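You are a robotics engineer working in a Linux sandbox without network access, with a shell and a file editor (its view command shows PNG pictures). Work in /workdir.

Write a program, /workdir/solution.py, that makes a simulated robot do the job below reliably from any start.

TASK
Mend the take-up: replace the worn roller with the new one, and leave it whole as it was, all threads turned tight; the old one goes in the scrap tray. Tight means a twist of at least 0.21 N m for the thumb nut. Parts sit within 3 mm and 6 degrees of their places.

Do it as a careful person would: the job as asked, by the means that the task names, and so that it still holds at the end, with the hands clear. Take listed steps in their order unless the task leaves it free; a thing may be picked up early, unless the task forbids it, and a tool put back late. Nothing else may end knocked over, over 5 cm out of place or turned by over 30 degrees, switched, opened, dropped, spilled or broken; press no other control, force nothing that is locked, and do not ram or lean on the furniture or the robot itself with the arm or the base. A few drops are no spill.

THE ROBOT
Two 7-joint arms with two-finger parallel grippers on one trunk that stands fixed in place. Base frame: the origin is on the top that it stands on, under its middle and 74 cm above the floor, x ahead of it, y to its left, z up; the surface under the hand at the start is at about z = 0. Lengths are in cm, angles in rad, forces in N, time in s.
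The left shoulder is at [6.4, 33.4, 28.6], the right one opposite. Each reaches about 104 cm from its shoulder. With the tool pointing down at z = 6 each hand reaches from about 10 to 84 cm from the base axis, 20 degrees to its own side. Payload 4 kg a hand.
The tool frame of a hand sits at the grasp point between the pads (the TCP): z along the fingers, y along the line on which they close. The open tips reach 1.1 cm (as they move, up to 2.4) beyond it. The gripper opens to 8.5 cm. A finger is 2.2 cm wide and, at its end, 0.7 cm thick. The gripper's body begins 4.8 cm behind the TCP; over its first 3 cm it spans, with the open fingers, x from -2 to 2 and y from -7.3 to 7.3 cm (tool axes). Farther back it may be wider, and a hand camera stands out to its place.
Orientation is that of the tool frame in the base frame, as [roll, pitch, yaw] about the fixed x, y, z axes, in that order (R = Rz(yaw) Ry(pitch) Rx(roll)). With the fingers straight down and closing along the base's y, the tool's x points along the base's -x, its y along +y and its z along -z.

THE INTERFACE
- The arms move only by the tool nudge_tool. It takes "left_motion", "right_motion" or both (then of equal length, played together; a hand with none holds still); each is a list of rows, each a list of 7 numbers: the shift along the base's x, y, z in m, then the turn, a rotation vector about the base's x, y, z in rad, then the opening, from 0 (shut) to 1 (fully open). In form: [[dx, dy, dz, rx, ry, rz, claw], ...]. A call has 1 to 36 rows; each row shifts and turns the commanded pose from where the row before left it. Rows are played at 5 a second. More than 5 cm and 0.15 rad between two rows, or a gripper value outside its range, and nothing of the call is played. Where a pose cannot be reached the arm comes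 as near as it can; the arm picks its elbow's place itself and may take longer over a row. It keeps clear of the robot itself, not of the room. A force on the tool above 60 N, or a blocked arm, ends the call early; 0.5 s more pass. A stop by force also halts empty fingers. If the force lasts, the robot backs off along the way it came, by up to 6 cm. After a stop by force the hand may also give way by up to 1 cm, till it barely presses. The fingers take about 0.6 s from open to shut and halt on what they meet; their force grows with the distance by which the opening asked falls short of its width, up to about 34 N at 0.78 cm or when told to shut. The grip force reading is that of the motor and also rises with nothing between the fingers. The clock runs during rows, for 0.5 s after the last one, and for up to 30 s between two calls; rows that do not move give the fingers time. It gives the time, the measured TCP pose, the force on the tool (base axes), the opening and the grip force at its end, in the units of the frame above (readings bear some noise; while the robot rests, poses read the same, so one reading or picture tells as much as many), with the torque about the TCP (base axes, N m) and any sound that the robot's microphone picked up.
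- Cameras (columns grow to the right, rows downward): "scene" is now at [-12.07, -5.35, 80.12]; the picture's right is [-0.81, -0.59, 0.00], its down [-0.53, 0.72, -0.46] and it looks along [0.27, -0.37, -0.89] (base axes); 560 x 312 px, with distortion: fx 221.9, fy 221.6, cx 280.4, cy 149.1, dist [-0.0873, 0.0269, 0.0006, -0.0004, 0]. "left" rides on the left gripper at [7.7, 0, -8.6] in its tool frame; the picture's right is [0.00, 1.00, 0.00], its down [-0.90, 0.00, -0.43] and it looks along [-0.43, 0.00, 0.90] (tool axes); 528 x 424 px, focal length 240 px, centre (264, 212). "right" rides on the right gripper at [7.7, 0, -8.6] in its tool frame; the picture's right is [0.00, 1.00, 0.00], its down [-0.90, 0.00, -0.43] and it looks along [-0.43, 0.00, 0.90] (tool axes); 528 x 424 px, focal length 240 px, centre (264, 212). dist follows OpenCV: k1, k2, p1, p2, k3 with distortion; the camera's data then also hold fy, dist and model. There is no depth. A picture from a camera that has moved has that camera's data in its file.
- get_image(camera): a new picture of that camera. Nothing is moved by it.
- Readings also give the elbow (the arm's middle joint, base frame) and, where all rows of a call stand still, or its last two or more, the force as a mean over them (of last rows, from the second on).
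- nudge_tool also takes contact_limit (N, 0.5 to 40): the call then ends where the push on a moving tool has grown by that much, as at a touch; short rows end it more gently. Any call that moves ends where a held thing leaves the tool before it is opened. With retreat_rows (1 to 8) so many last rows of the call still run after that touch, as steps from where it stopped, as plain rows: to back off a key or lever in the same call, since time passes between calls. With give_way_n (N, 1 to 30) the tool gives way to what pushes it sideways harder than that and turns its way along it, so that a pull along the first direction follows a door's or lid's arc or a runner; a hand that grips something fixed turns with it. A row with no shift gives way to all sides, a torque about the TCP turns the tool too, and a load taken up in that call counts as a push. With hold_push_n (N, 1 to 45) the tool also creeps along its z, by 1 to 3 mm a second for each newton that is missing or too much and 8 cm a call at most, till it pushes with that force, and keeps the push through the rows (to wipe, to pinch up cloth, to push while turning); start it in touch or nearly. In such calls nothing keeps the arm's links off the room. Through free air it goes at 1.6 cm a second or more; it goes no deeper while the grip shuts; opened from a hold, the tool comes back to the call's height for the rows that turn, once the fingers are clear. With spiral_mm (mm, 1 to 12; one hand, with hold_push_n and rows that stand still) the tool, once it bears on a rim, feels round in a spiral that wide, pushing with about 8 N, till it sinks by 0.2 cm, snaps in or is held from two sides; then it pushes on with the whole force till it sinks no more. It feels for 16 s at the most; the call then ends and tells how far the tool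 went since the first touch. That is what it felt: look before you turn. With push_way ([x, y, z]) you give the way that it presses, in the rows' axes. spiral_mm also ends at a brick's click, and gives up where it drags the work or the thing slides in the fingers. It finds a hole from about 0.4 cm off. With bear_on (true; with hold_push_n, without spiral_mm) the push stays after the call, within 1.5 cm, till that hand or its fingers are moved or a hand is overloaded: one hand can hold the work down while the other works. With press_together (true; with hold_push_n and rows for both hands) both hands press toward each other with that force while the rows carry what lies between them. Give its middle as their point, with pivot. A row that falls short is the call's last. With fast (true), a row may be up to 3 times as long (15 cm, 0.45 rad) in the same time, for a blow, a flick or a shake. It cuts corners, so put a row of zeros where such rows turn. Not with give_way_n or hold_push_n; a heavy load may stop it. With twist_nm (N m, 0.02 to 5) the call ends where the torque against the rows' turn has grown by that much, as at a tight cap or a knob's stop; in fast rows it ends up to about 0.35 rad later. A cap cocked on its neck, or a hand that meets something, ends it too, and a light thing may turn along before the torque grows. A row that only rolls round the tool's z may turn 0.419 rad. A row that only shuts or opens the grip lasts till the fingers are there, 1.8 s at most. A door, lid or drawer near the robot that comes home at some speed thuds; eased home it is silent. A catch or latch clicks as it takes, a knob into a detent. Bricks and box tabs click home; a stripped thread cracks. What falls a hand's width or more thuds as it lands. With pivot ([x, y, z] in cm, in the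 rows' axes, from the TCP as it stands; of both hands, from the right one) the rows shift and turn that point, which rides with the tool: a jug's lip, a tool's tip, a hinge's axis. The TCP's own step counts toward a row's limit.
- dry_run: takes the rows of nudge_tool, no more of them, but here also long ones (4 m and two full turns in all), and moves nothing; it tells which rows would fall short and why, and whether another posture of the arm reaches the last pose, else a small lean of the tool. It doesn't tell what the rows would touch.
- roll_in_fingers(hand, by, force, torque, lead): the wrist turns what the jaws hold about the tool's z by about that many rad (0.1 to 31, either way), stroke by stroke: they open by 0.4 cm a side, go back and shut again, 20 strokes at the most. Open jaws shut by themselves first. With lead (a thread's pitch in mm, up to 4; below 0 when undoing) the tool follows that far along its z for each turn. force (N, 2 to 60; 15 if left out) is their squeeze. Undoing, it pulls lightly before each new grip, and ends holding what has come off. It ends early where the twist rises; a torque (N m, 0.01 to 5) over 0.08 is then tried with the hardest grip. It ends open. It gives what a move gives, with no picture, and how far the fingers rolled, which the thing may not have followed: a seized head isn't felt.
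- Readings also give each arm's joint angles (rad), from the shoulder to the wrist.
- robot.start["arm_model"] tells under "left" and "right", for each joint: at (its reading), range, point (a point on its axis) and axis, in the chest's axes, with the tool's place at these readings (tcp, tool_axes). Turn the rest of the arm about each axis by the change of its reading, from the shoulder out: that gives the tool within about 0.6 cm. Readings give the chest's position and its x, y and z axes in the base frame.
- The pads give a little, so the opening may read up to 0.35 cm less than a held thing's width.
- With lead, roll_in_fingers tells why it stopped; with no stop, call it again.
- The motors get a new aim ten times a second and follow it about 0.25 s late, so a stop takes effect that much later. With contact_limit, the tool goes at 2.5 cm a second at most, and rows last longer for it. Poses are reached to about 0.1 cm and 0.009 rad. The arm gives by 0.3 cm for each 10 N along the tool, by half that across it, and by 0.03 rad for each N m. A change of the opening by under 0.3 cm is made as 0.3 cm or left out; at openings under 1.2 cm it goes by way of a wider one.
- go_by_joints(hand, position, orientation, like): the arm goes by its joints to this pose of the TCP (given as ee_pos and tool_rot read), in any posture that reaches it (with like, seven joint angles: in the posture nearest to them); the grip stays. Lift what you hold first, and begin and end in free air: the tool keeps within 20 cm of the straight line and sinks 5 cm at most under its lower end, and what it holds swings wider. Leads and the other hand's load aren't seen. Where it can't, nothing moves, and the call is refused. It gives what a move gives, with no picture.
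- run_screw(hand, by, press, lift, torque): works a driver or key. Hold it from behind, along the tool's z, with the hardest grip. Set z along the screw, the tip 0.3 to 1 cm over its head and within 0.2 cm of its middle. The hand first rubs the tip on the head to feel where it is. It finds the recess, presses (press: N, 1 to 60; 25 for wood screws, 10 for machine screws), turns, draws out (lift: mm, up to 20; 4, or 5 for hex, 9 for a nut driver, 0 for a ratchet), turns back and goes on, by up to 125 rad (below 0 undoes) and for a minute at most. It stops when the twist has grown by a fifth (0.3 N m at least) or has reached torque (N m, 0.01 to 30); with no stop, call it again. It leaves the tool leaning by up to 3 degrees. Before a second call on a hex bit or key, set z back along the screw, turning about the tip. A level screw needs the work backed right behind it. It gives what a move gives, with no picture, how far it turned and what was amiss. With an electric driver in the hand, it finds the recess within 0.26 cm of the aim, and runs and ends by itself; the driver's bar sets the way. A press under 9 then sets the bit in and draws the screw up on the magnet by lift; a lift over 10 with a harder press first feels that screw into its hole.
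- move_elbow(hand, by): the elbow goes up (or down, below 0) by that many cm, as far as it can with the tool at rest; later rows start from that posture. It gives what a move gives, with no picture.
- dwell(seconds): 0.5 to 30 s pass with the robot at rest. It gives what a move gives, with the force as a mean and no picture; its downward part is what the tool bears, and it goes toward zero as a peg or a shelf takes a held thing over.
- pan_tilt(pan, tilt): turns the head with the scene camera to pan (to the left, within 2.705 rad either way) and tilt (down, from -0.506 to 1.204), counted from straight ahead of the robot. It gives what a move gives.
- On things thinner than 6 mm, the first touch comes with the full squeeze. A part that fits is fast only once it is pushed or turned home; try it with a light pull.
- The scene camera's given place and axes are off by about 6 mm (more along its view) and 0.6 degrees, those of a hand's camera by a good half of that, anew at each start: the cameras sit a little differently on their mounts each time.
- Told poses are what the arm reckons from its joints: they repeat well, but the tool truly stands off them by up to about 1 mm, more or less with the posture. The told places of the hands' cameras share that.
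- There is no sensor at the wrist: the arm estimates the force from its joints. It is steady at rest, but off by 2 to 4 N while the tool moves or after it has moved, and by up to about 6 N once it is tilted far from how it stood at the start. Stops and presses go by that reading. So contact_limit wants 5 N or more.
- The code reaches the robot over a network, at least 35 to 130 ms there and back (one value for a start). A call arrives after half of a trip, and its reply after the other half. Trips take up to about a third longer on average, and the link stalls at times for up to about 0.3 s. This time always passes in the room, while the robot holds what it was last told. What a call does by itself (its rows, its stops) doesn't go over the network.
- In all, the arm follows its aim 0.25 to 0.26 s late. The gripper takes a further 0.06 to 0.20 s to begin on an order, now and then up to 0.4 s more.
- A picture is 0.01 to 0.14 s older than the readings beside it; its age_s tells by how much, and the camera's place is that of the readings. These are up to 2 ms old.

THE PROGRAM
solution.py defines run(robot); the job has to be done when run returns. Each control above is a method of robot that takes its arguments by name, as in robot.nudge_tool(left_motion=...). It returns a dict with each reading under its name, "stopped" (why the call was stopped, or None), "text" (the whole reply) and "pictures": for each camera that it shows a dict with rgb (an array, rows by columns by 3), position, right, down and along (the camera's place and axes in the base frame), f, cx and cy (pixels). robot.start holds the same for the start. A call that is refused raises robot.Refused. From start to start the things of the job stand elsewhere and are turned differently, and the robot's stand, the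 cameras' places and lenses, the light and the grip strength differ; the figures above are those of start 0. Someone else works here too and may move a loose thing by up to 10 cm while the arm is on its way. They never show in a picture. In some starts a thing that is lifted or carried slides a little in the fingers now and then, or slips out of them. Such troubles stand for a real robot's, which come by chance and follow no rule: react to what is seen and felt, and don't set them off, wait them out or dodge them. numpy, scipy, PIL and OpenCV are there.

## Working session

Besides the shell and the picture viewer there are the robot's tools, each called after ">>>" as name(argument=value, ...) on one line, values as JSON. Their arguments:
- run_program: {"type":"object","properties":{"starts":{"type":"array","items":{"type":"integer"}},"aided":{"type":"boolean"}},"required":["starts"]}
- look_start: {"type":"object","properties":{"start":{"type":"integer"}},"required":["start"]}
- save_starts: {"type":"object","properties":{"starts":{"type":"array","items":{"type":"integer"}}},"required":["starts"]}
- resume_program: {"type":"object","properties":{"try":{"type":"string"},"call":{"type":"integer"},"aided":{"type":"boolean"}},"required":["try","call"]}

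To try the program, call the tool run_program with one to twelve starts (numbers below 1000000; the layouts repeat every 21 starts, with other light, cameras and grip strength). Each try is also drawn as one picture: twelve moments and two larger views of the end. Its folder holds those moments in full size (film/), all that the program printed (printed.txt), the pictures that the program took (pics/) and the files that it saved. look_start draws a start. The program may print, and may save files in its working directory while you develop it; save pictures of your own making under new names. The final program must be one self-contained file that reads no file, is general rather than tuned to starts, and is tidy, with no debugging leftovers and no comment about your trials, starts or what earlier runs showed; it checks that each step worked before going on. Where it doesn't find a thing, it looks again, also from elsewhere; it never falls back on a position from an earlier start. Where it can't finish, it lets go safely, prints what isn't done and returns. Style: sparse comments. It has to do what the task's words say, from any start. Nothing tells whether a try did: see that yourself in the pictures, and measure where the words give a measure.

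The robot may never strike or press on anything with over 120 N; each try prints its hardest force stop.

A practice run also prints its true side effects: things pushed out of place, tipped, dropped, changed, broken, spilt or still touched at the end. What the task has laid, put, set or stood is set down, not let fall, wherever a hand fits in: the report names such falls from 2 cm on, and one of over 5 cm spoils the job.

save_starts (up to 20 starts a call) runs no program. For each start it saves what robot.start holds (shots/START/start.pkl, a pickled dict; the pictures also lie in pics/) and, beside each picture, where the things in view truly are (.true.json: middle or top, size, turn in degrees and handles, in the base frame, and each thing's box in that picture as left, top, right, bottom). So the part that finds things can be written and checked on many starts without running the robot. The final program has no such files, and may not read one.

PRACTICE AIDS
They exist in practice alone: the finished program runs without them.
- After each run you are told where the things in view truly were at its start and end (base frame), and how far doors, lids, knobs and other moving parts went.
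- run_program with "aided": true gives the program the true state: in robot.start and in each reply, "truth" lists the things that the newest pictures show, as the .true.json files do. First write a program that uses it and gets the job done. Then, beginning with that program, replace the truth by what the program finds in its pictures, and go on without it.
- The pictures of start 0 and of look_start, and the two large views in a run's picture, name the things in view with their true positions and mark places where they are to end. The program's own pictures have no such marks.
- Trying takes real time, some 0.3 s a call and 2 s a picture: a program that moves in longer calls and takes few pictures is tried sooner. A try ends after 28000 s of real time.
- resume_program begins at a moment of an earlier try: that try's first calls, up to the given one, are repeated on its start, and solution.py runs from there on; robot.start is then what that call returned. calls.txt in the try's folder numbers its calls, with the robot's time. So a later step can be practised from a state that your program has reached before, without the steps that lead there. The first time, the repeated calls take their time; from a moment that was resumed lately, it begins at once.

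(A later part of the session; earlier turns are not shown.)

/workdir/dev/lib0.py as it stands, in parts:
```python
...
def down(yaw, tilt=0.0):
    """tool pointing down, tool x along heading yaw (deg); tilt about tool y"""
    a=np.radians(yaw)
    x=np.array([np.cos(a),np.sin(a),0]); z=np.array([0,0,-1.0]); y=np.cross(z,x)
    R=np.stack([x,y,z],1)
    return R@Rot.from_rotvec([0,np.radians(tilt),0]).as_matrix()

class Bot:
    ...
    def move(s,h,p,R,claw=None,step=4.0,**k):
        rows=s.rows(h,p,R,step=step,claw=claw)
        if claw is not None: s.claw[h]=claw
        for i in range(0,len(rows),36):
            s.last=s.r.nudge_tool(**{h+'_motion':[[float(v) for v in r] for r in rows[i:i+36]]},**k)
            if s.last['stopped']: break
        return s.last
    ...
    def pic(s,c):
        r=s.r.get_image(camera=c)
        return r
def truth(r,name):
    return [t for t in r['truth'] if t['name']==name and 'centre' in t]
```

>>> run_program(starts=[0], aided=true)

```text
start 0: the program ran to its end; ended at 8 s after 15 calls; force stops 0; side effects: none; picture: runs/004_start0/film.png
truly, at the start (base frame, cm): take-up frame middle [11.8, -16.6, 6.5], turned -62.0 degrees; new roller middle [35.6, -47.1, 2.1], turned -80.0 degrees; steel roller middle [11.8, -16.6, 7.9], turned -62.0 degrees; bridge bar middle [11.8, -16.6, 10.7], turned -62.0 degrees; thumb nut middle [8.3, -10.0, 12.4], turned -62.0 degrees; thumb nut middle [15.2, -23.3, 12.4], turned -62.0 degrees; worn roller middle [11.8, -16.6, 3.7], turned -62.0 degrees; scrap tray top [47.2, -39.0, 0.4], turned -45.0 degrees; take-up leaflet middle [46.7, -7.3, 13.3], turned -41.0 degrees; scrap tray middle [47.2, -39.0, 1.4], turned -45.0 degrees
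truly, at the end (base frame, cm): take-up frame middle [11.8, -16.6, 6.5], turned -62.0 degrees; new roller middle [35.6, -47.1, 2.1], turned -80.0 degrees; steel roller middle [11.8, -16.6, 7.9], turned -62.0 degrees; bridge bar middle [11.8, -16.6, 10.7], turned -62.0 degrees; thumb nut middle [8.3, -10.0, 12.4], turned -62.0 degrees; thumb nut middle [15.2, -23.3, 12.4], turned -62.0 degrees; worn roller middle [11.8, -16.6, 3.7], turned -62.0 degrees; scrap tray top [47.2, -39.0, 0.4], turned -45.0 degrees; take-up leaflet middle [46.7, -7.3, 13.3], turned -41.0 degrees
'pictures']) right hand would fall short: row 9, 10, 11, 12, 13, 14 (row 9: the arm would meet the robot's body; short by 0.3 cm and 0.035 rad; another posture of the arm reaches the last pose)
left 118 dict_keys(['stopped', 'text', 'every row is in reach', 'truth', 'pictures']) every row is in reach
right 208 dict_keys(['stopped', 'text', 'every row is in reach', 'truth', 'pictures']) every row is in reach
left 208 dict_keys(['stopped', 'text', 'every row is in reach', 'truth', 'pictures']) every row is in reach
time_s: 7.8
left_ee_pos: [46.03, -1.39, 38.48]
left_tool_rot: [3.141, 0.0, -3.141]
left_contact_force: [0.1, -0.1, 0.2]
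left_wrist_torque: [0.04, 0.07, 0.02]
left_gripper_width: 8.53
left_gripper_force: 0.0
left_joint angles: [0.737, 0.539, 0.061, 0.878, -0.031, 1.724, 2.454]
left_elbow: [22.4, 18.9, 64.68]
right_ee_pos: [11.91, -16.61, 24.93]
right_tool_rot: [-3.142, -0.009, -2.648]
right_contact_force: [0.6, 1.6, 1.1]
right_wrist_torque: [-0.09, 0.09, -0.05]
right_gripper_width: 8.53
right_gripper_force: 0.0
right_joint angles: [-0.211, -0.527, -0.81, 2.251, -0.387, 1.302, -3.061]
right_elbow: [-15.2, -29.2, 64.71]
right joints allow a turn about the tool's z of: [0.698, -6.283]
chest position: [-0.02, -0.01, 28.57]
chest axes: [[1.0, 0.0, 0.0], [0.0, 1.0, 0.0], [0.0, 0.0, 1.0]]
head pan, tilt: [-0.937, 1.093]
[{'name': 'take-up frame', 'centre': [11.8, -16.6, 6.5], 'size': [20.0, 11.0, 12.9], 'yaw': -62.0, 'tilt': 0, 'foot_top_z': [0.0, 12.9]}, {'name': 'new roller', 'centre': [35.6, -47.1, 2.1], 'size': [13.1, 4.2, 4.2], 'yaw': -80.0, 'tilt': 0, 'foot_top_z': [0.0, 4.2]}, {'name': 'steel roller', 'centre': [11.8, -16.6, 7.9], 'size': [13.1, 4.2, 4.2], 'yaw': -62.0, 'tilt': 0, 'foot_top_z': [5.8, 10.0]}, {'name': 'bridge bar', 'centre': [11.8, -16.6, 10.7], 'size': [18.0, 3.0, 1.2], 'yaw': -62.0, 'tilt': 0, 'foot_top_z': [10.1, 11.3]}, {'name': 'thumb nut', 'centre': [8.3, -10.0, 12.4], 'size': [3.2, 3.2, 2.2], 'yaw': -62.0, 'tilt': 0, 'foot_top_z': [11.3, 13.5]}, {'name': 'thumb nut', 'centre': [15.2, -23.3, 12.4], 'size': [3.2, 3.2, 2.2], 'yaw': -62.0, 'tilt': 0, 'foot_top_z': [11.3, 13.5]}, {'name': 'worn roller', 'centre': [11.8, -16.6, 3.7], 'size': [13.1, 4.2, 4.2], 'yaw': -62.0, 'tilt': 0, 'foot_top_z': [1.6, 5.8]}, {'name': 'scrap tray', 'top': [47.2, -39.0, 0.4], 'size': [17.6, 9.6], 'yaw': -45.0}, {'name': 'take-up leaflet', 'centre': [46.7, -7.3, 13.3], 'size': [42.0, 19.3,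 26.5], 'yaw': -41.0, 'tilt': 0, 'foot_top_z': [0.0, 26.5]}]
```

```bash
cd /workdir; ls -R runs/004_start0; cat runs/004_start0/calls.txt | cut -c1-200; cut -c1-400 runs/004_start0/printed.txt | grep -v '^left_\|^chest'
```

```text
runs/004_start0:
calls.txt
film
film.png
pics
printed.txt
solution.py

runs/004_start0/film:
00_0s.png
01_0s.png
02_0s.png
03_5s.png
04_5s.png
05_5s.png
06_5s.png
07_5s.png
08_5s.png
09_8s.png
10_8s.png
11_8s.png

runs/004_start0/pics:
000_left.json
000_left.png
000_right.json
000_right.png
000_scene.json
000_scene.png
002_right.json
002_right.png
004_right.json
004_right.png
016_right.json
016_right.png
1 1.9 s nudge_tool
2 2.0 s get_image
3 3.2 s nudge_tool
4 3.3 s get_image
5 5.0 s nudge_tool
6 5.0 s dry_run
7 5.1 s dry_run
8 5.2 s dry_run
9 5.3 s dry_run
10 5.4 s dry_run
11 5.5 s dry_run
12 5.6 s dry_run
13 5.7 s dry_run
14 7.8 s nudge_tool
15 7.9 s get_image
dict_keys(['stopped', 'text', 'time_s', 'left_ee_pos', 'left_tool_rot', 'left_contact_force', 'left_wrist_torque', 'left_gripper_width', 'left_gripper_force', 'left_joint angles', 'left_elbow', 'right_ee_pos', 'right_tool_rot', 'right_contact_force', 'right_wrist_torque', 'right_gripper_width', 'right_gripper_force', 'right_joint angles', 'right_elbow', 'chest position', 'chest axes', 'head pan, t
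[{'name': 'take-up frame', 'centre': [11.8, -16.6, 6.5], 'size': [20.0, 11.0, 12.9], 'yaw': -62.0, 'tilt': 0, 'foot_top_z': [0.0, 12.9]}, {'name': 'new roller', 'centre': [35.6, -47.1, 2.1], 'size': [13.1, 4.2, 4.2], 'yaw': -80.0, 'tilt': 0, 'foot_top_z': [0.0, 4.2]}, {'name': 'steel roller', 'centre': [11.8, -16.6, 7.9], 'size': [13.1, 4.2, 4.2], 'yaw': -62.0, 'tilt': 0, 'foot_top_z': [5.8, 10.0]
dict_keys(['stopped', 'text', 'time_s', 'left_ee_pos', 'left_tool_rot', 'left_contact_force', 'left_wrist_torque', 'left_gripper_width', 'left_gripper_force', 'left_joint angles', 'left_elbow', 'right_ee_pos', 'right_tool_rot', 'right_contact_force', 'right_wrist_torque', 'right_gripper_width', 'right_gripper_force', 'right_joint angles', 'right_elbow', "right joints allow a turn about the tool's 
time_s: 1.9
right_ee_pos: [34.92, -29.95, 31.94]
right_tool_rot: [-3.138, 0.353, -2.442]
right_contact_force: [-0.8, -1.9, -0.9]
right_wrist_torque: [0.31, -0.12, 0.14]
right_gripper_width: 8.53
right_gripper_force: 0.0
right_joint angles: [0.799, -0.344, 0.684, 2.087, 0.03, 1.026, -2.566]
right_elbow: [-3.09, -43.4, 68.3]
right joints allow a turn about the tool's z of: [0.698, -6.283]
head pan, tilt: [-0.937, 1.093]
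dict_keys(['stopped', 'text', 'taken', 'truth', 'pictures'])
taken
right -62 dict_keys(['stopped', 'text', 'every row is in reach', 'truth', 'pictures']) every row is in reach
left -62 dict_keys(['stopped', 'text', 'every row is in reach', 'truth', 'pictures']) every row is in reach
right 28 dict_keys(['stopped', 'text', 'every row is in reach', 'truth', 'pictures']) every row is in reach
left 28 dict_keys(['stopped', 'text', 'left hand would fall short', 'truth', 'pictures']) left hand would fall short: row 14, 15, 16, 17, 18, 19 (row 14: the arm would meet the other arm; short by 1.3 cm and 0.087 rad; another posture of the arm reaches the last pose)
right 118 dict_keys(['stopped', 'text', 'right hand would fall short', 'truth', 'pictures']) right hand would fall short: row 9, 10, 11, 12, 13, 14 (row 9: the arm would meet the robot's body; short by 0.3 cm and 0.035 rad; another posture of the arm reaches the last pose)
left 118 dict_keys(['stopped', 'text', 'every row is in reach', 'truth', 'pictures']) every row is in reach
right 208 dict_keys(['stopped', 'text', 'every row is in reach', 'truth', 'pictures']) every row is in reach
left 208 dict_keys(['stopped', 'text', 'every row is in reach', 'truth', 'pictures']) every row is in reach
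time_s: 7.8
right_ee_pos: [11.91, -16.61, 24.93]
right_tool_rot: [-3.142, -0.009, -2.648]
right_contact_force: [0.6, 1.6, 1.1]
right_wrist_torque: [-0.09, 0.09, -0.05]
right_gripper_width: 8.53
right_gripper_force: 0.0
right_joint angles: [-0.211, -0.527, -0.81, 2.251, -0.387, 1.302, -3.061]
right_elbow: [-15.2, -29.2, 64.71]
right joints allow a turn about the tool's z of: [0.698, -6.283]
head pan, tilt: [-0.937, 1.093]
[{'name': 'take-up frame', 'centre': [11.8, -16.6, 6.5], 'size': [20.0, 11.0, 12.9], 'yaw': -62.0, 'tilt': 0, 'foot_top_z': [0.0, 12.9]}, {'name': 'new roller', 'centre': [35.6, -47.1, 2.1], 'size': [13.1, 4.2, 4.2], 'yaw': -80.0, 'tilt': 0, 'foot_top_z': [0.0, 4.2]}, {'name': 'steel roller', 'centre': [11.8, -16.6, 7.9], 'size': [13.1, 4.2, 4.2], 'yaw': -62.0, 'tilt': 0, 'foot_top_z': [5.8, 10.0]
```

View /workdir/runs/004_start0/film.png

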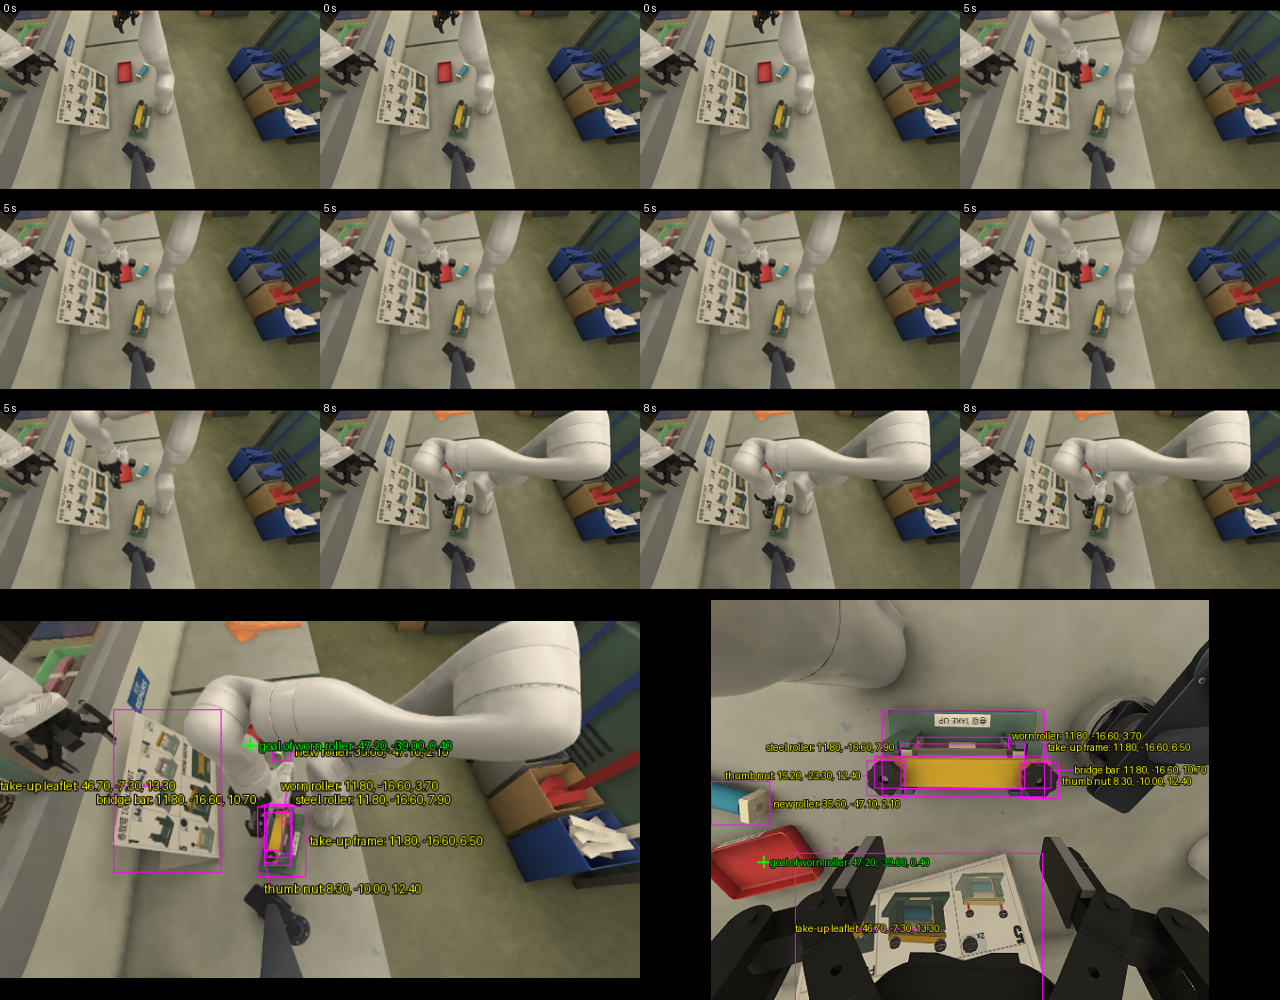

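```bash
cd /workdir; cat > dev/up.py <<'EOF'
import sys,cv2,numpy as np
# usage: up.py out scale [x0,y0,x1,y1] [rot] files...
a=sys.argv[1:]
out=a.pop(0); sc=float(a.pop(0)); box=None; rot=False; cols=2
while not a[0].endswith('.png'):
    t=a.pop(0)
    if t=='rot': rot=True
    elif t.startswith('c'): cols=int(t[1:])
    else: box=[int(v) for v in t.split(',')]
ims=[]
for f in a:
    im=cv2.imread(f)
    if box: im=im[box[1]:box[3],box[0]:box[2]]
    if rot: im=im[::-1,::-1]
    im=cv2.resize(im,None,fx=sc,fy=sc,interpolation=cv2.INTER_CUBIC)
    cv2.putText(im,'/'.join(f.split('/')[-3::2])[-34:],(3,14),0,0.45,(255,255,0),1)
    ims.append(im)
cols=min(cols,len(ims))
H=max(i.shape[0] for i in ims); W=max(i.shape[1] for i in ims)
M=np.zeros((H*((len(ims)+cols-1)//cols),W*cols,3),np.uint8)
for k,i in enumerate(ims): M[H*(k//cols):H*(k//cols)+i.shape[0],W*(k%cols):W*(k%cols)+i.shape[1]]=i
cv2.imwrite(out,M)
EOF
python3 dev/up.py /tmp/a.png 3 rot runs/004_start0/pics/002_right.png;python3 dev/up.py /tmp/b.png 4 130,80,400,260 runs/004_start0/pics/016_right.png
```

```text
(no output)
```

View /tmp/a.png

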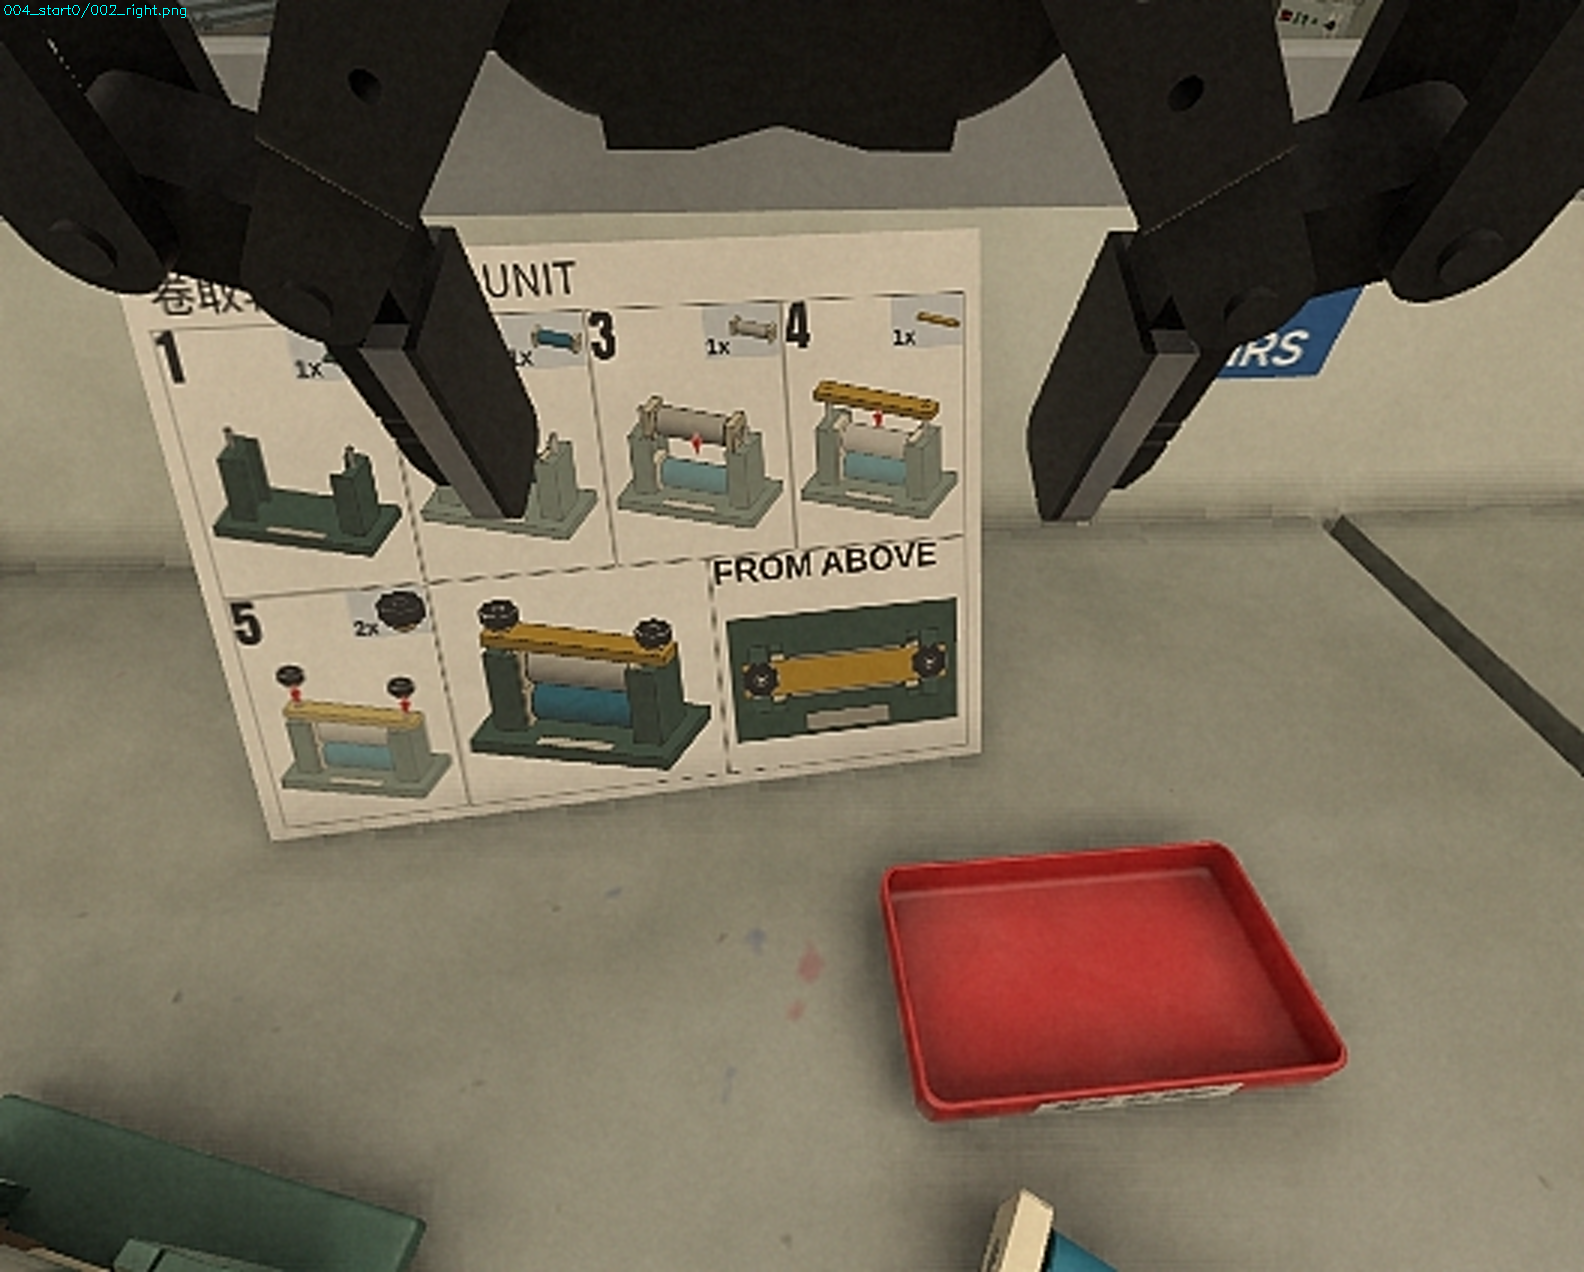

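View /tmp/b.png

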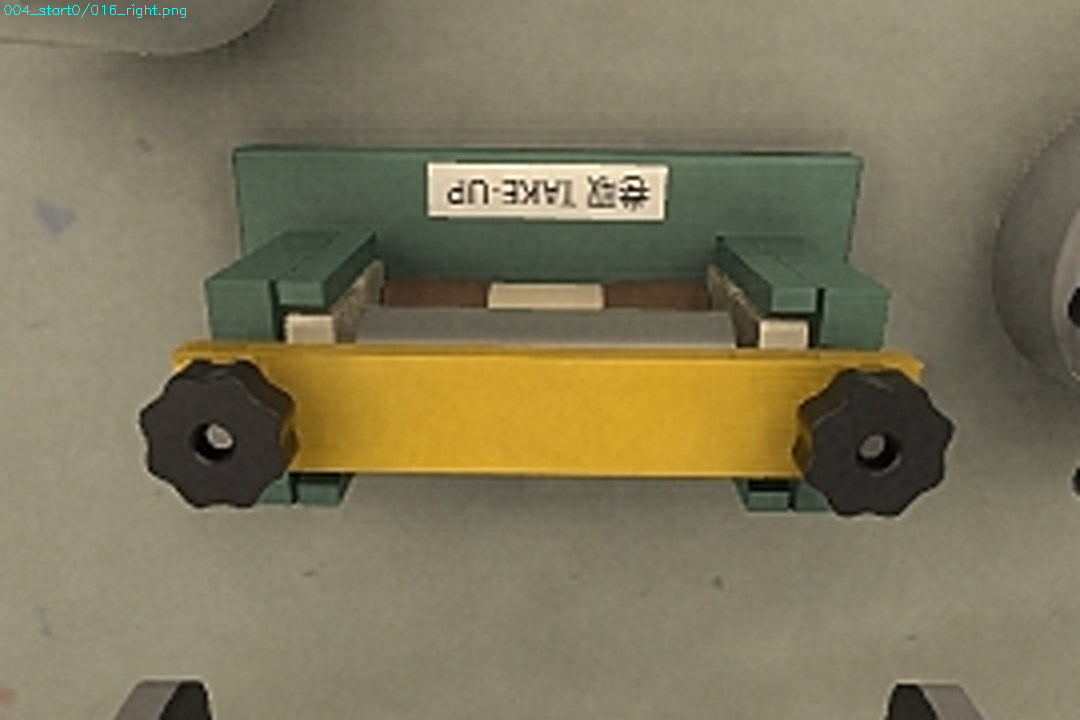

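```bash
cd /workdir; cat > dev/e2.py <<'EOF'
def short(r,h='right'):
    return '\n'.join(l for l in r['text'].split('\n') if not l.startswith(('left_' if h=='right' else 'right_','chest','head')))
def run(robot):
    b=Bot(robot)
    F=truth(robot.start,'take-up frame')[0]; c=np.array(F['centre']); c[2]=0; yaw=F['yaw']
    u=np.array([np.cos(np.radians(yaw)),np.sin(np.radians(yaw)),0]); v=np.array([-u[1],u[0],0]); z=np.array([0,0,1.])
    b.move('right',[25,-22,30],down(180+45,0))
    # side views, camera on the far side looking back
    b.move('right',c+v*12+z*25,down(yaw+360,0))
    b.move('right',c+v*10+z*22,down(yaw+90,0)); b.pic('right')
    b.move('right',c+v*8+z*17,down(yaw+90,30)); b.pic('right')
    r=b.move('right',c+v*7+u*5+z*10,down(yaw+90,45)); b.pic('right'); print(short(r))
    b.move('right',c+v*8+z*22,down(yaw+90,0))
    r=b.move('right',c+u*7.5+z*20,down(yaw+90,0)); b.pic('right')
    r=b.move('right',c+u*7.5+z*13.6,down(yaw+90,0),claw=0.55,contact_limit=10); b.pic('right'); print(short(r))
    r=b.move('right',c+u*7.5+z*13.6,down(yaw+90,0),claw=0.0); b.pic('right'); print(short(r))
    b.pic('left')
    for i in range(3):
        r=b.last=robot.roll_in_fingers(hand='right',by=-6.28,lead=-1.25,force=30); print(short(r)); print(r.keys())
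        r=b.pic('right'); print(truth(r,'thumb nut'),truth(r,'take-up frame'))
EOF
cat dev/lib0.py dev/e2.py > solution.py
```

```text
(no output)
```

>>> run_program(starts=[0], aided=true)

```text
start 0: the program ran to its end; ended at 23 s after 22 calls; force stops 0; side effects: none; picture: runs/005_start0/film.png
truly, at the start (base frame, cm): take-up frame middle [11.8, -16.6, 6.5], turned -62.0 degrees; new roller middle [35.6, -47.1, 2.1], turned -80.0 degrees; steel roller middle [11.8, -16.6, 7.9], turned -62.0 degrees; bridge bar middle [11.8, -16.6, 10.7], turned -62.0 degrees; thumb nut middle [8.3, -10.0, 12.4], turned -62.0 degrees; thumb nut middle [15.2, -23.3, 12.4], turned -62.0 degrees; worn roller middle [11.8, -16.6, 3.7], turned -62.0 degrees; scrap tray top [47.2, -39.0, 0.4], turned -45.0 degrees; take-up leaflet middle [46.7, -7.3, 13.3], turned -41.0 degrees; scrap tray middle [47.2, -39.0, 1.4], turned -45.0 degrees
truly, at the end (base frame, cm): take-up frame middle [11.8, -16.6, 6.5], turned -62.0 degrees; new roller middle [35.6, -47.1, 2.1], turned -80.0 degrees; steel roller middle [11.8, -16.6, 7.9], turned -62.0 degrees; bridge bar middle [11.8, -16.6, 10.7], turned -62.0 degrees; thumb nut middle [8.3, -10.0, 12.4], turned -62.0 degrees; thumb nut middle [15.2, -23.3, 12.4], turned -62.0 degrees; worn roller middle [11.8, -16.6, 3.7], turned -62.0 degrees; scrap tray top [47.2, -39.0, 0.4], turned -45.0 degrees; take-up leaflet middle [46.7, -7.3, 13.3], turned -41.0 degrees; scrap tray middle [47.2, -39.0, 1.4], turned -45.0 degrees
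ht_wrist_torque: [0.05, -0.02, 0.08]
right_gripper_width: 0.0
right_gripper_force: 27.4
right_joint angles: [0.445, -0.236, -0.265, 2.532, -0.084, 0.84, -0.159]
right_elbow: [-2.8, -37.79, 69.5]
fingers rolled: 0.0
strokes: 0
stopped: the jaws are shut, and hold nothing
dict_keys(['stopped', 'text', 'time_s', 'left_ee_pos', 'left_tool_rot', 'left_contact_force', 'left_mean force', 'left_wrist_torque', 'left_gripper_width', 'left_gripper_force', 'left_joint angles', 'left_elbow', 'right_ee_pos', 'right_tool_rot', 'right_contact_force', 'right_mean force', 'right_wrist_torque', 'right_gripper_width', 'right_gripper_force', 'right_joint angles', 'right_elbow', 'chest position', 'chest axes', 'head pan, tilt', 'fingers rolled', 'strokes', 'truth', 'pictures'])
[{'name': 'thumb nut', 'centre': [8.3, -10.0, 12.4], 'size': [3.2, 3.2, 2.2], 'yaw': -62.0, 'tilt': 0, 'foot_top_z': [11.3, 13.5]}, {'name': 'thumb nut', 'centre': [15.2, -23.3, 12.4], 'size': [3.2, 3.2, 2.2], 'yaw': -62.0, 'tilt': 0, 'foot_top_z': [11.3, 13.5]}] [{'name': 'take-up frame', 'centre': [11.8, -16.6, 6.5], 'size': [20.0, 11.0, 12.9], 'yaw': -62.0, 'tilt': 0, 'foot_top_z': [0.0, 12.9]}]
time_s: 23.4
right_ee_pos: [15.43, -23.16, 17.45]
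right_tool_rot: [-3.142, 0.0, 0.49]
right_contact_force: [0.4, -0.2, 0.2]
right_mean force: [0.43, -0.2, 0.15]
right_wrist_torque: [0.04, 0.0, 0.08]
right_gripper_width: 0.0
right_gripper_force: 27.6
right_joint angles: [0.445, -0.236, -0.265, 2.532, -0.084, 0.84, -0.159]
right_elbow: [-2.8, -37.79, 69.5]
fingers rolled: 0.0
strokes: 0
stopped: the jaws are shut, and hold nothing
dict_keys(['stopped', 'text', 'time_s', 'left_ee_pos', 'left_tool_rot', 'left_contact_force', 'left_mean force', 'left_wrist_torque', 'left_gripper_width', 'left_gripper_force', 'left_joint angles', 'left_elbow', 'right_ee_pos', 'right_tool_rot', 'right_contact_force', 'right_mean force', 'right_wrist_torque', 'right_gripper_width', 'right_gripper_force', 'right_joint angles', 'right_elbow', 'chest position', 'chest axes', 'head pan, tilt', 'fingers rolled', 'strokes', 'truth', 'pictures'])
[{'name': 'thumb nut', 'centre': [8.3, -10.0, 12.4], 'size': [3.2, 3.2, 2.2], 'yaw': -62.0, 'tilt': 0, 'foot_top_z': [11.3, 13.5]}, {'name': 'thumb nut', 'centre': [15.2, -23.3, 12.4], 'size': [3.2, 3.2, 2.2], 'yaw': -62.0, 'tilt': 0, 'foot_top_z': [11.3, 13.5]}] [{'name': 'take-up frame', 'centre': [11.8, -16.6, 6.5], 'size': [20.0, 11.0, 12.9], 'yaw': -62.0, 'tilt': 0, 'foot_top_z': [0.0, 12.9]}]
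```

```bash
cd /workdir; grep -v '^dict_keys\|^\[{' runs/005_start0/printed.txt | head -50; ls runs/005_start0/pics/*.png; python3 dev/up.py /tmp/a.png 1.5 rot $(ls runs/005_start0/pics/*_right.png | sed -n 2,5p)
```

```text
time_s: 10.6
right_ee_pos: [19.3, -12.62, 18.32]
right_tool_rot: [-3.14, -0.382, 0.487]
right_contact_force: [0.1, -1.8, -0.1]
right_wrist_torque: [0.33, 0.07, 0.07]
right_gripper_width: 8.53
right_gripper_force: 0.0
right_joint angles: [0.925, -0.145, -0.368, 2.532, 0.457, 0.52, -1.183]
right_elbow: [2.7, -38.4, 70.2]
right hand out of reach, approached as far as the arm can: row 1 (row 1: joint 4 at its end (1 is at the shoulder); short by 3.3 cm and 0.14 rad)
right joints allow a turn about the tool's z of: [4.014, -4.189]
time_s: 15.0
right_ee_pos: [15.39, -23.19, 17.65]
right_tool_rot: [-3.142, 0.002, 0.492]
right_contact_force: [-0.5, 0.4, 0.8]
right_wrist_torque: [-0.08, -0.15, 0.07]
right_gripper_width: 4.72
right_gripper_force: 0.0
right_joint angles: [0.728, -0.236, -0.052, 2.532, -0.016, 0.846, -0.276]
right_elbow: [-1.0, -40.0, 69.5]
right hand out of reach, approached as far as the arm can: row 1 (row 1: joint 4 at its end (1 is at the shoulder); short by 0.9 cm and 0.0 rad)
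right joints allow a turn about the tool's z of: [2.094, -2.793]
time_s: 16.7
right_ee_pos: [15.43, -23.16, 17.45]
right_tool_rot: [-3.142, 0.0, 0.49]
right_contact_force: [0.5, -0.2, 0.2]
right_wrist_torque: [0.04, 0.01, 0.08]
right_gripper_width: 0.0
right_gripper_force: 27.7
right_joint angles: [0.445, -0.236, -0.265, 2.532, -0.084, 0.84, -0.159]
right_elbow: [-2.8, -37.79, 69.5]
right hand out of reach, approached as far as the arm can: row 1 (row 1: joint 4 at its end (1 is at the shoulder); short by 1.8 cm and 0.0 rad)
right joints allow a turn about the tool's z of: [1.92, -2.793]
time_s: 19.0
right_ee_pos: [15.43, -23.16, 17.45]
right_tool_rot: [-3.142, 0.0, 0.49]
right_contact_force: [0.5, -0.2, 0.2]
right_mean force: [0.5, -0.15, 0.23]
right_wrist_torque: [0.04, 0.0, 0.07]
right_gripper_width: 0.0
right_gripper_force: 27.6
right_joint angles: [0.445, -0.236, -0.265, 2.532, -0.084, 0.84, -0.159]
right_elbow: [-2.8, -37.79, 69.5]
fingers rolled: 0.0
strokes: 0
stopped: the jaws are shut, and hold nothing
time_s: 21.2
right_ee_pos: [15.43, -23.16, 17.45]
right_tool_rot: [-3.142, 0.0, 0.49]
right_contact_force: [0.4, -0.2, 0.1]
runs/005_start0/pics/000_left.png
runs/005_start0/pics/000_right.png
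runs/005_start0/pics/000_scene.png
runs/005_start0/pics/005_right.png
runs/005_start0/pics/007_right.png
runs/005_start0/pics/009_right.png
runs/005_start0/pics/013_right.png
runs/005_start0/pics/015_right.png
runs/005_start0/pics/017_right.png
runs/005_start0/pics/018_left.png
runs/005_start0/pics/021_right.png
runs/005_start0/pics/023_right.png
runs/005_start0/pics/025_right.png
```

View /tmp/a.png

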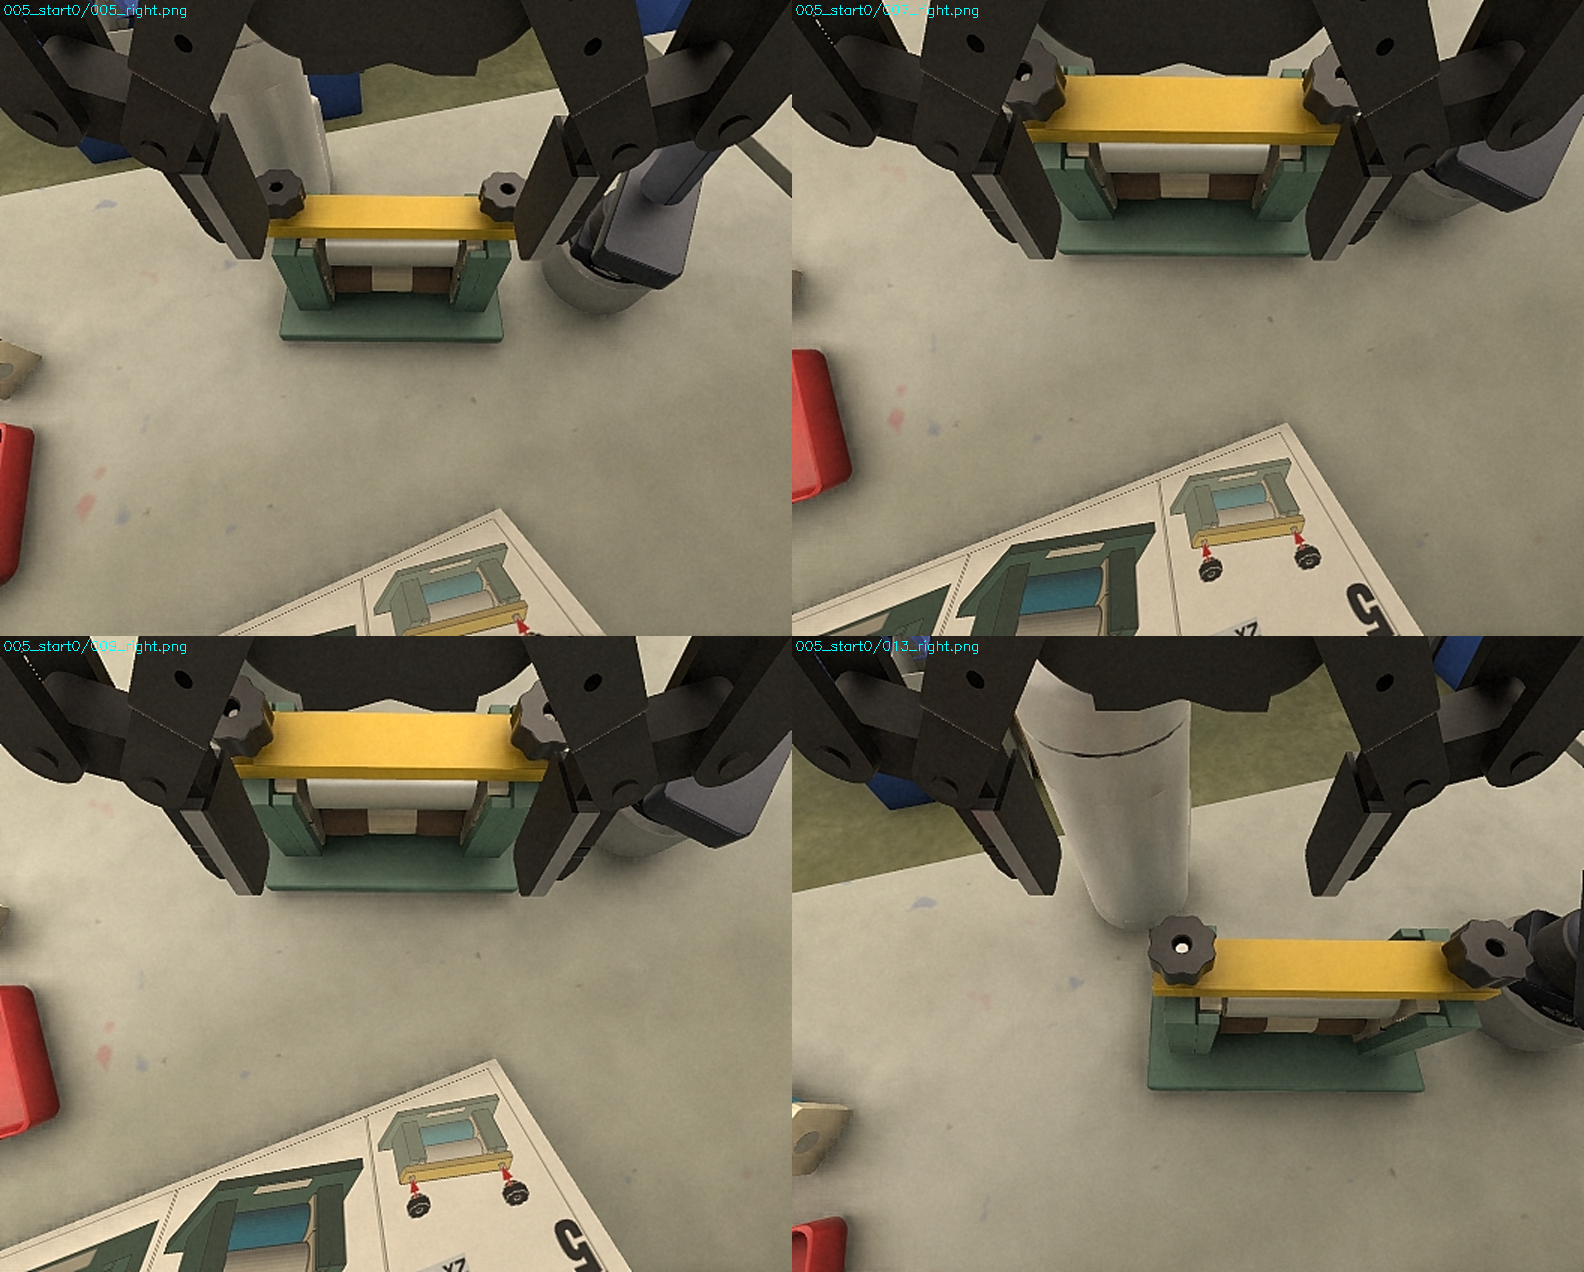

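```bash
cd /workdir; cat > dev/top.py <<'EOF'
import pickle,json,cv2,numpy as np,sys
def proj(p,P):
    d=P-p['position']; x=d@p['right']; y=d@p['down']; z=d@p['along']
    z=np.maximum(z,1e-3); x=x/z;y=y/z
    if 'dist' in p:
        k1,k2,p1,p2,k3=p['dist']; r=x*x+y*y; g=1+k1*r+k2*r*r+k3*r**3
        x,y=x*g+2*p1*x*y+p2*(r+2*x*x), y*g+p1*(r+2*y*y)+2*p2*x*y
    return np.stack([p['cx']+p['f']*x,p['cy']+p.get('fy',p['f'])*y],-1)
def rect(p,s=4,X=(-35,75),Y=(-75,50),z=0):
    xs=np.arange(X[1],X[0],-1/s); ys=np.arange(Y[1],Y[0],-1/s)
    P=np.stack([*np.meshgrid(xs,ys,indexing='ij'),np.full((len(xs),len(ys)),z)],-1)
    uv=proj(p,P).astype(np.float32)
    return cv2.remap(p['rgb'],uv[...,0],uv[...,1],cv2.INTER_LINEAR)
if __name__=='__main__':
    ims=[]
    for st in map(int,sys.argv[1:]):
        d=pickle.load(open(f'shots/{st}/start.pkl','rb'))
        im=rect(d['pictures']['scene'])[...,::-1].copy()
        px=lambda x,y:(int((50-y)*4),int((75-x)*4))
        for g in range(-70,80,10):
            for h in range(-70,80,10): cv2.circle(im,px(g,h),1,(255,255,0),-1)
        cv2.circle(im,px(0,0),4,(0,0,255),1)
        for y in (33,-33):
            cv2.circle(im,px(6,y),24*4,(0,0,255),1); cv2.circle(im,px(6,y),70*4,(0,255,0),1); cv2.circle(im,px(6,y),18,(0,0,255),1)
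        for o in json.load(open(f'shots/{st}/pics/000_scene.true.json'))['things']:
            if o['name'] in('take-up frame','take-up leaflet','new roller','scrap tray'):
                c=np.array(o.get('centre',o.get('top'))[:2]); a=np.radians(o['yaw']); u=np.array([np.cos(a),np.sin(a)])*o['size'][0]/2; v=np.array([-np.sin(a),np.cos(a)])*o['size'][1]/2
                cv2.polylines(im,[np.array([px(*q) for q in (c+u+v,c+u-v,c-u-v,c-u+v)])],True,(255,0,255),1)
        cv2.putText(im,str(st),(5,20),0,0.7,(255,255,255),2)
        ims.append(im)
    while len(ims)%3: ims.append(ims[0]*0)
    cv2.imwrite('/tmp/a.png',np.vstack([np.hstack(ims[i:i+3]) for i in range(0,len(ims),3)]))
EOF
python3 dev/top.py 0 1 2 8 14 16 19 7 10; grep -o '"name": "scrap tray[^}]*' shots/19/pics/*.true.json
cat > dev/e2.py <<'EOF'
def short(r,h='left'):
    return '\n'.join(l for l in r['text'].split('\n') if not l.startswith(('left_' if h=='right' else 'right_','chest','head')))
def run(robot):
    b=Bot(robot); h='left'
    F=truth(robot.start,'take-up frame')[0]; c=np.array(F['centre']); c[2]=0; yaw=F['yaw']
    u=np.array([np.cos(np.radians(yaw)),np.sin(np.radians(yaw)),0]); v=np.array([-u[1],u[0],0]); z=np.array([0,0,1.])
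    b.move(h,[25,-12,36],down(90,0))
    b.move(h,c+v*10+z*22,down(yaw+90,0)); b.pic(h)
    r=b.move(h,c+v*6+u*7+z*10,down(yaw+90,-30)); b.pic(h); print(short(r))
    b.move(h,c+v*8+z*22,down(yaw+90,0))
    r=b.move(h,c+u*7.5+z*20,down(yaw+90,0)); b.pic(h)
    r=b.move(h,c+u*7.5+z*13.8,down(yaw+90,0),claw=0.55,contact_limit=10); b.pic(h); print(short(r))
    r=b.move(h,c+u*7.5+z*13.8,down(yaw+90,0),claw=0.0); b.pic(h); print(short(r))
    b.pic('scene')
    for i in range(3):
        r=b.last=robot.roll_in_fingers(hand=h,by=-6.28,lead=-1.25,force=30); print(short(r))
        r=b.pic(h); print(truth(r,'thumb nut'),truth(r,'take-up frame'))
EOF
cat dev/lib0.py dev/e2.py > solution.py
```

```text
shots/19/pics/000_left.true.json:"name": "scrap tray", "top": [25.8, -31.0, 0.4], "size": [17.6, 9.6], "yaw": -90.0
shots/19/pics/000_right.true.json:"name": "scrap tray", "top": [25.8, -31.0, 0.4], "size": [17.6, 9.6], "yaw": -90.0
shots/19/pics/000_scene.true.json:"name": "scrap tray", "top": [25.8, -31.0, 0.4], "size": [17.6, 9.6], "yaw": -90.0
```

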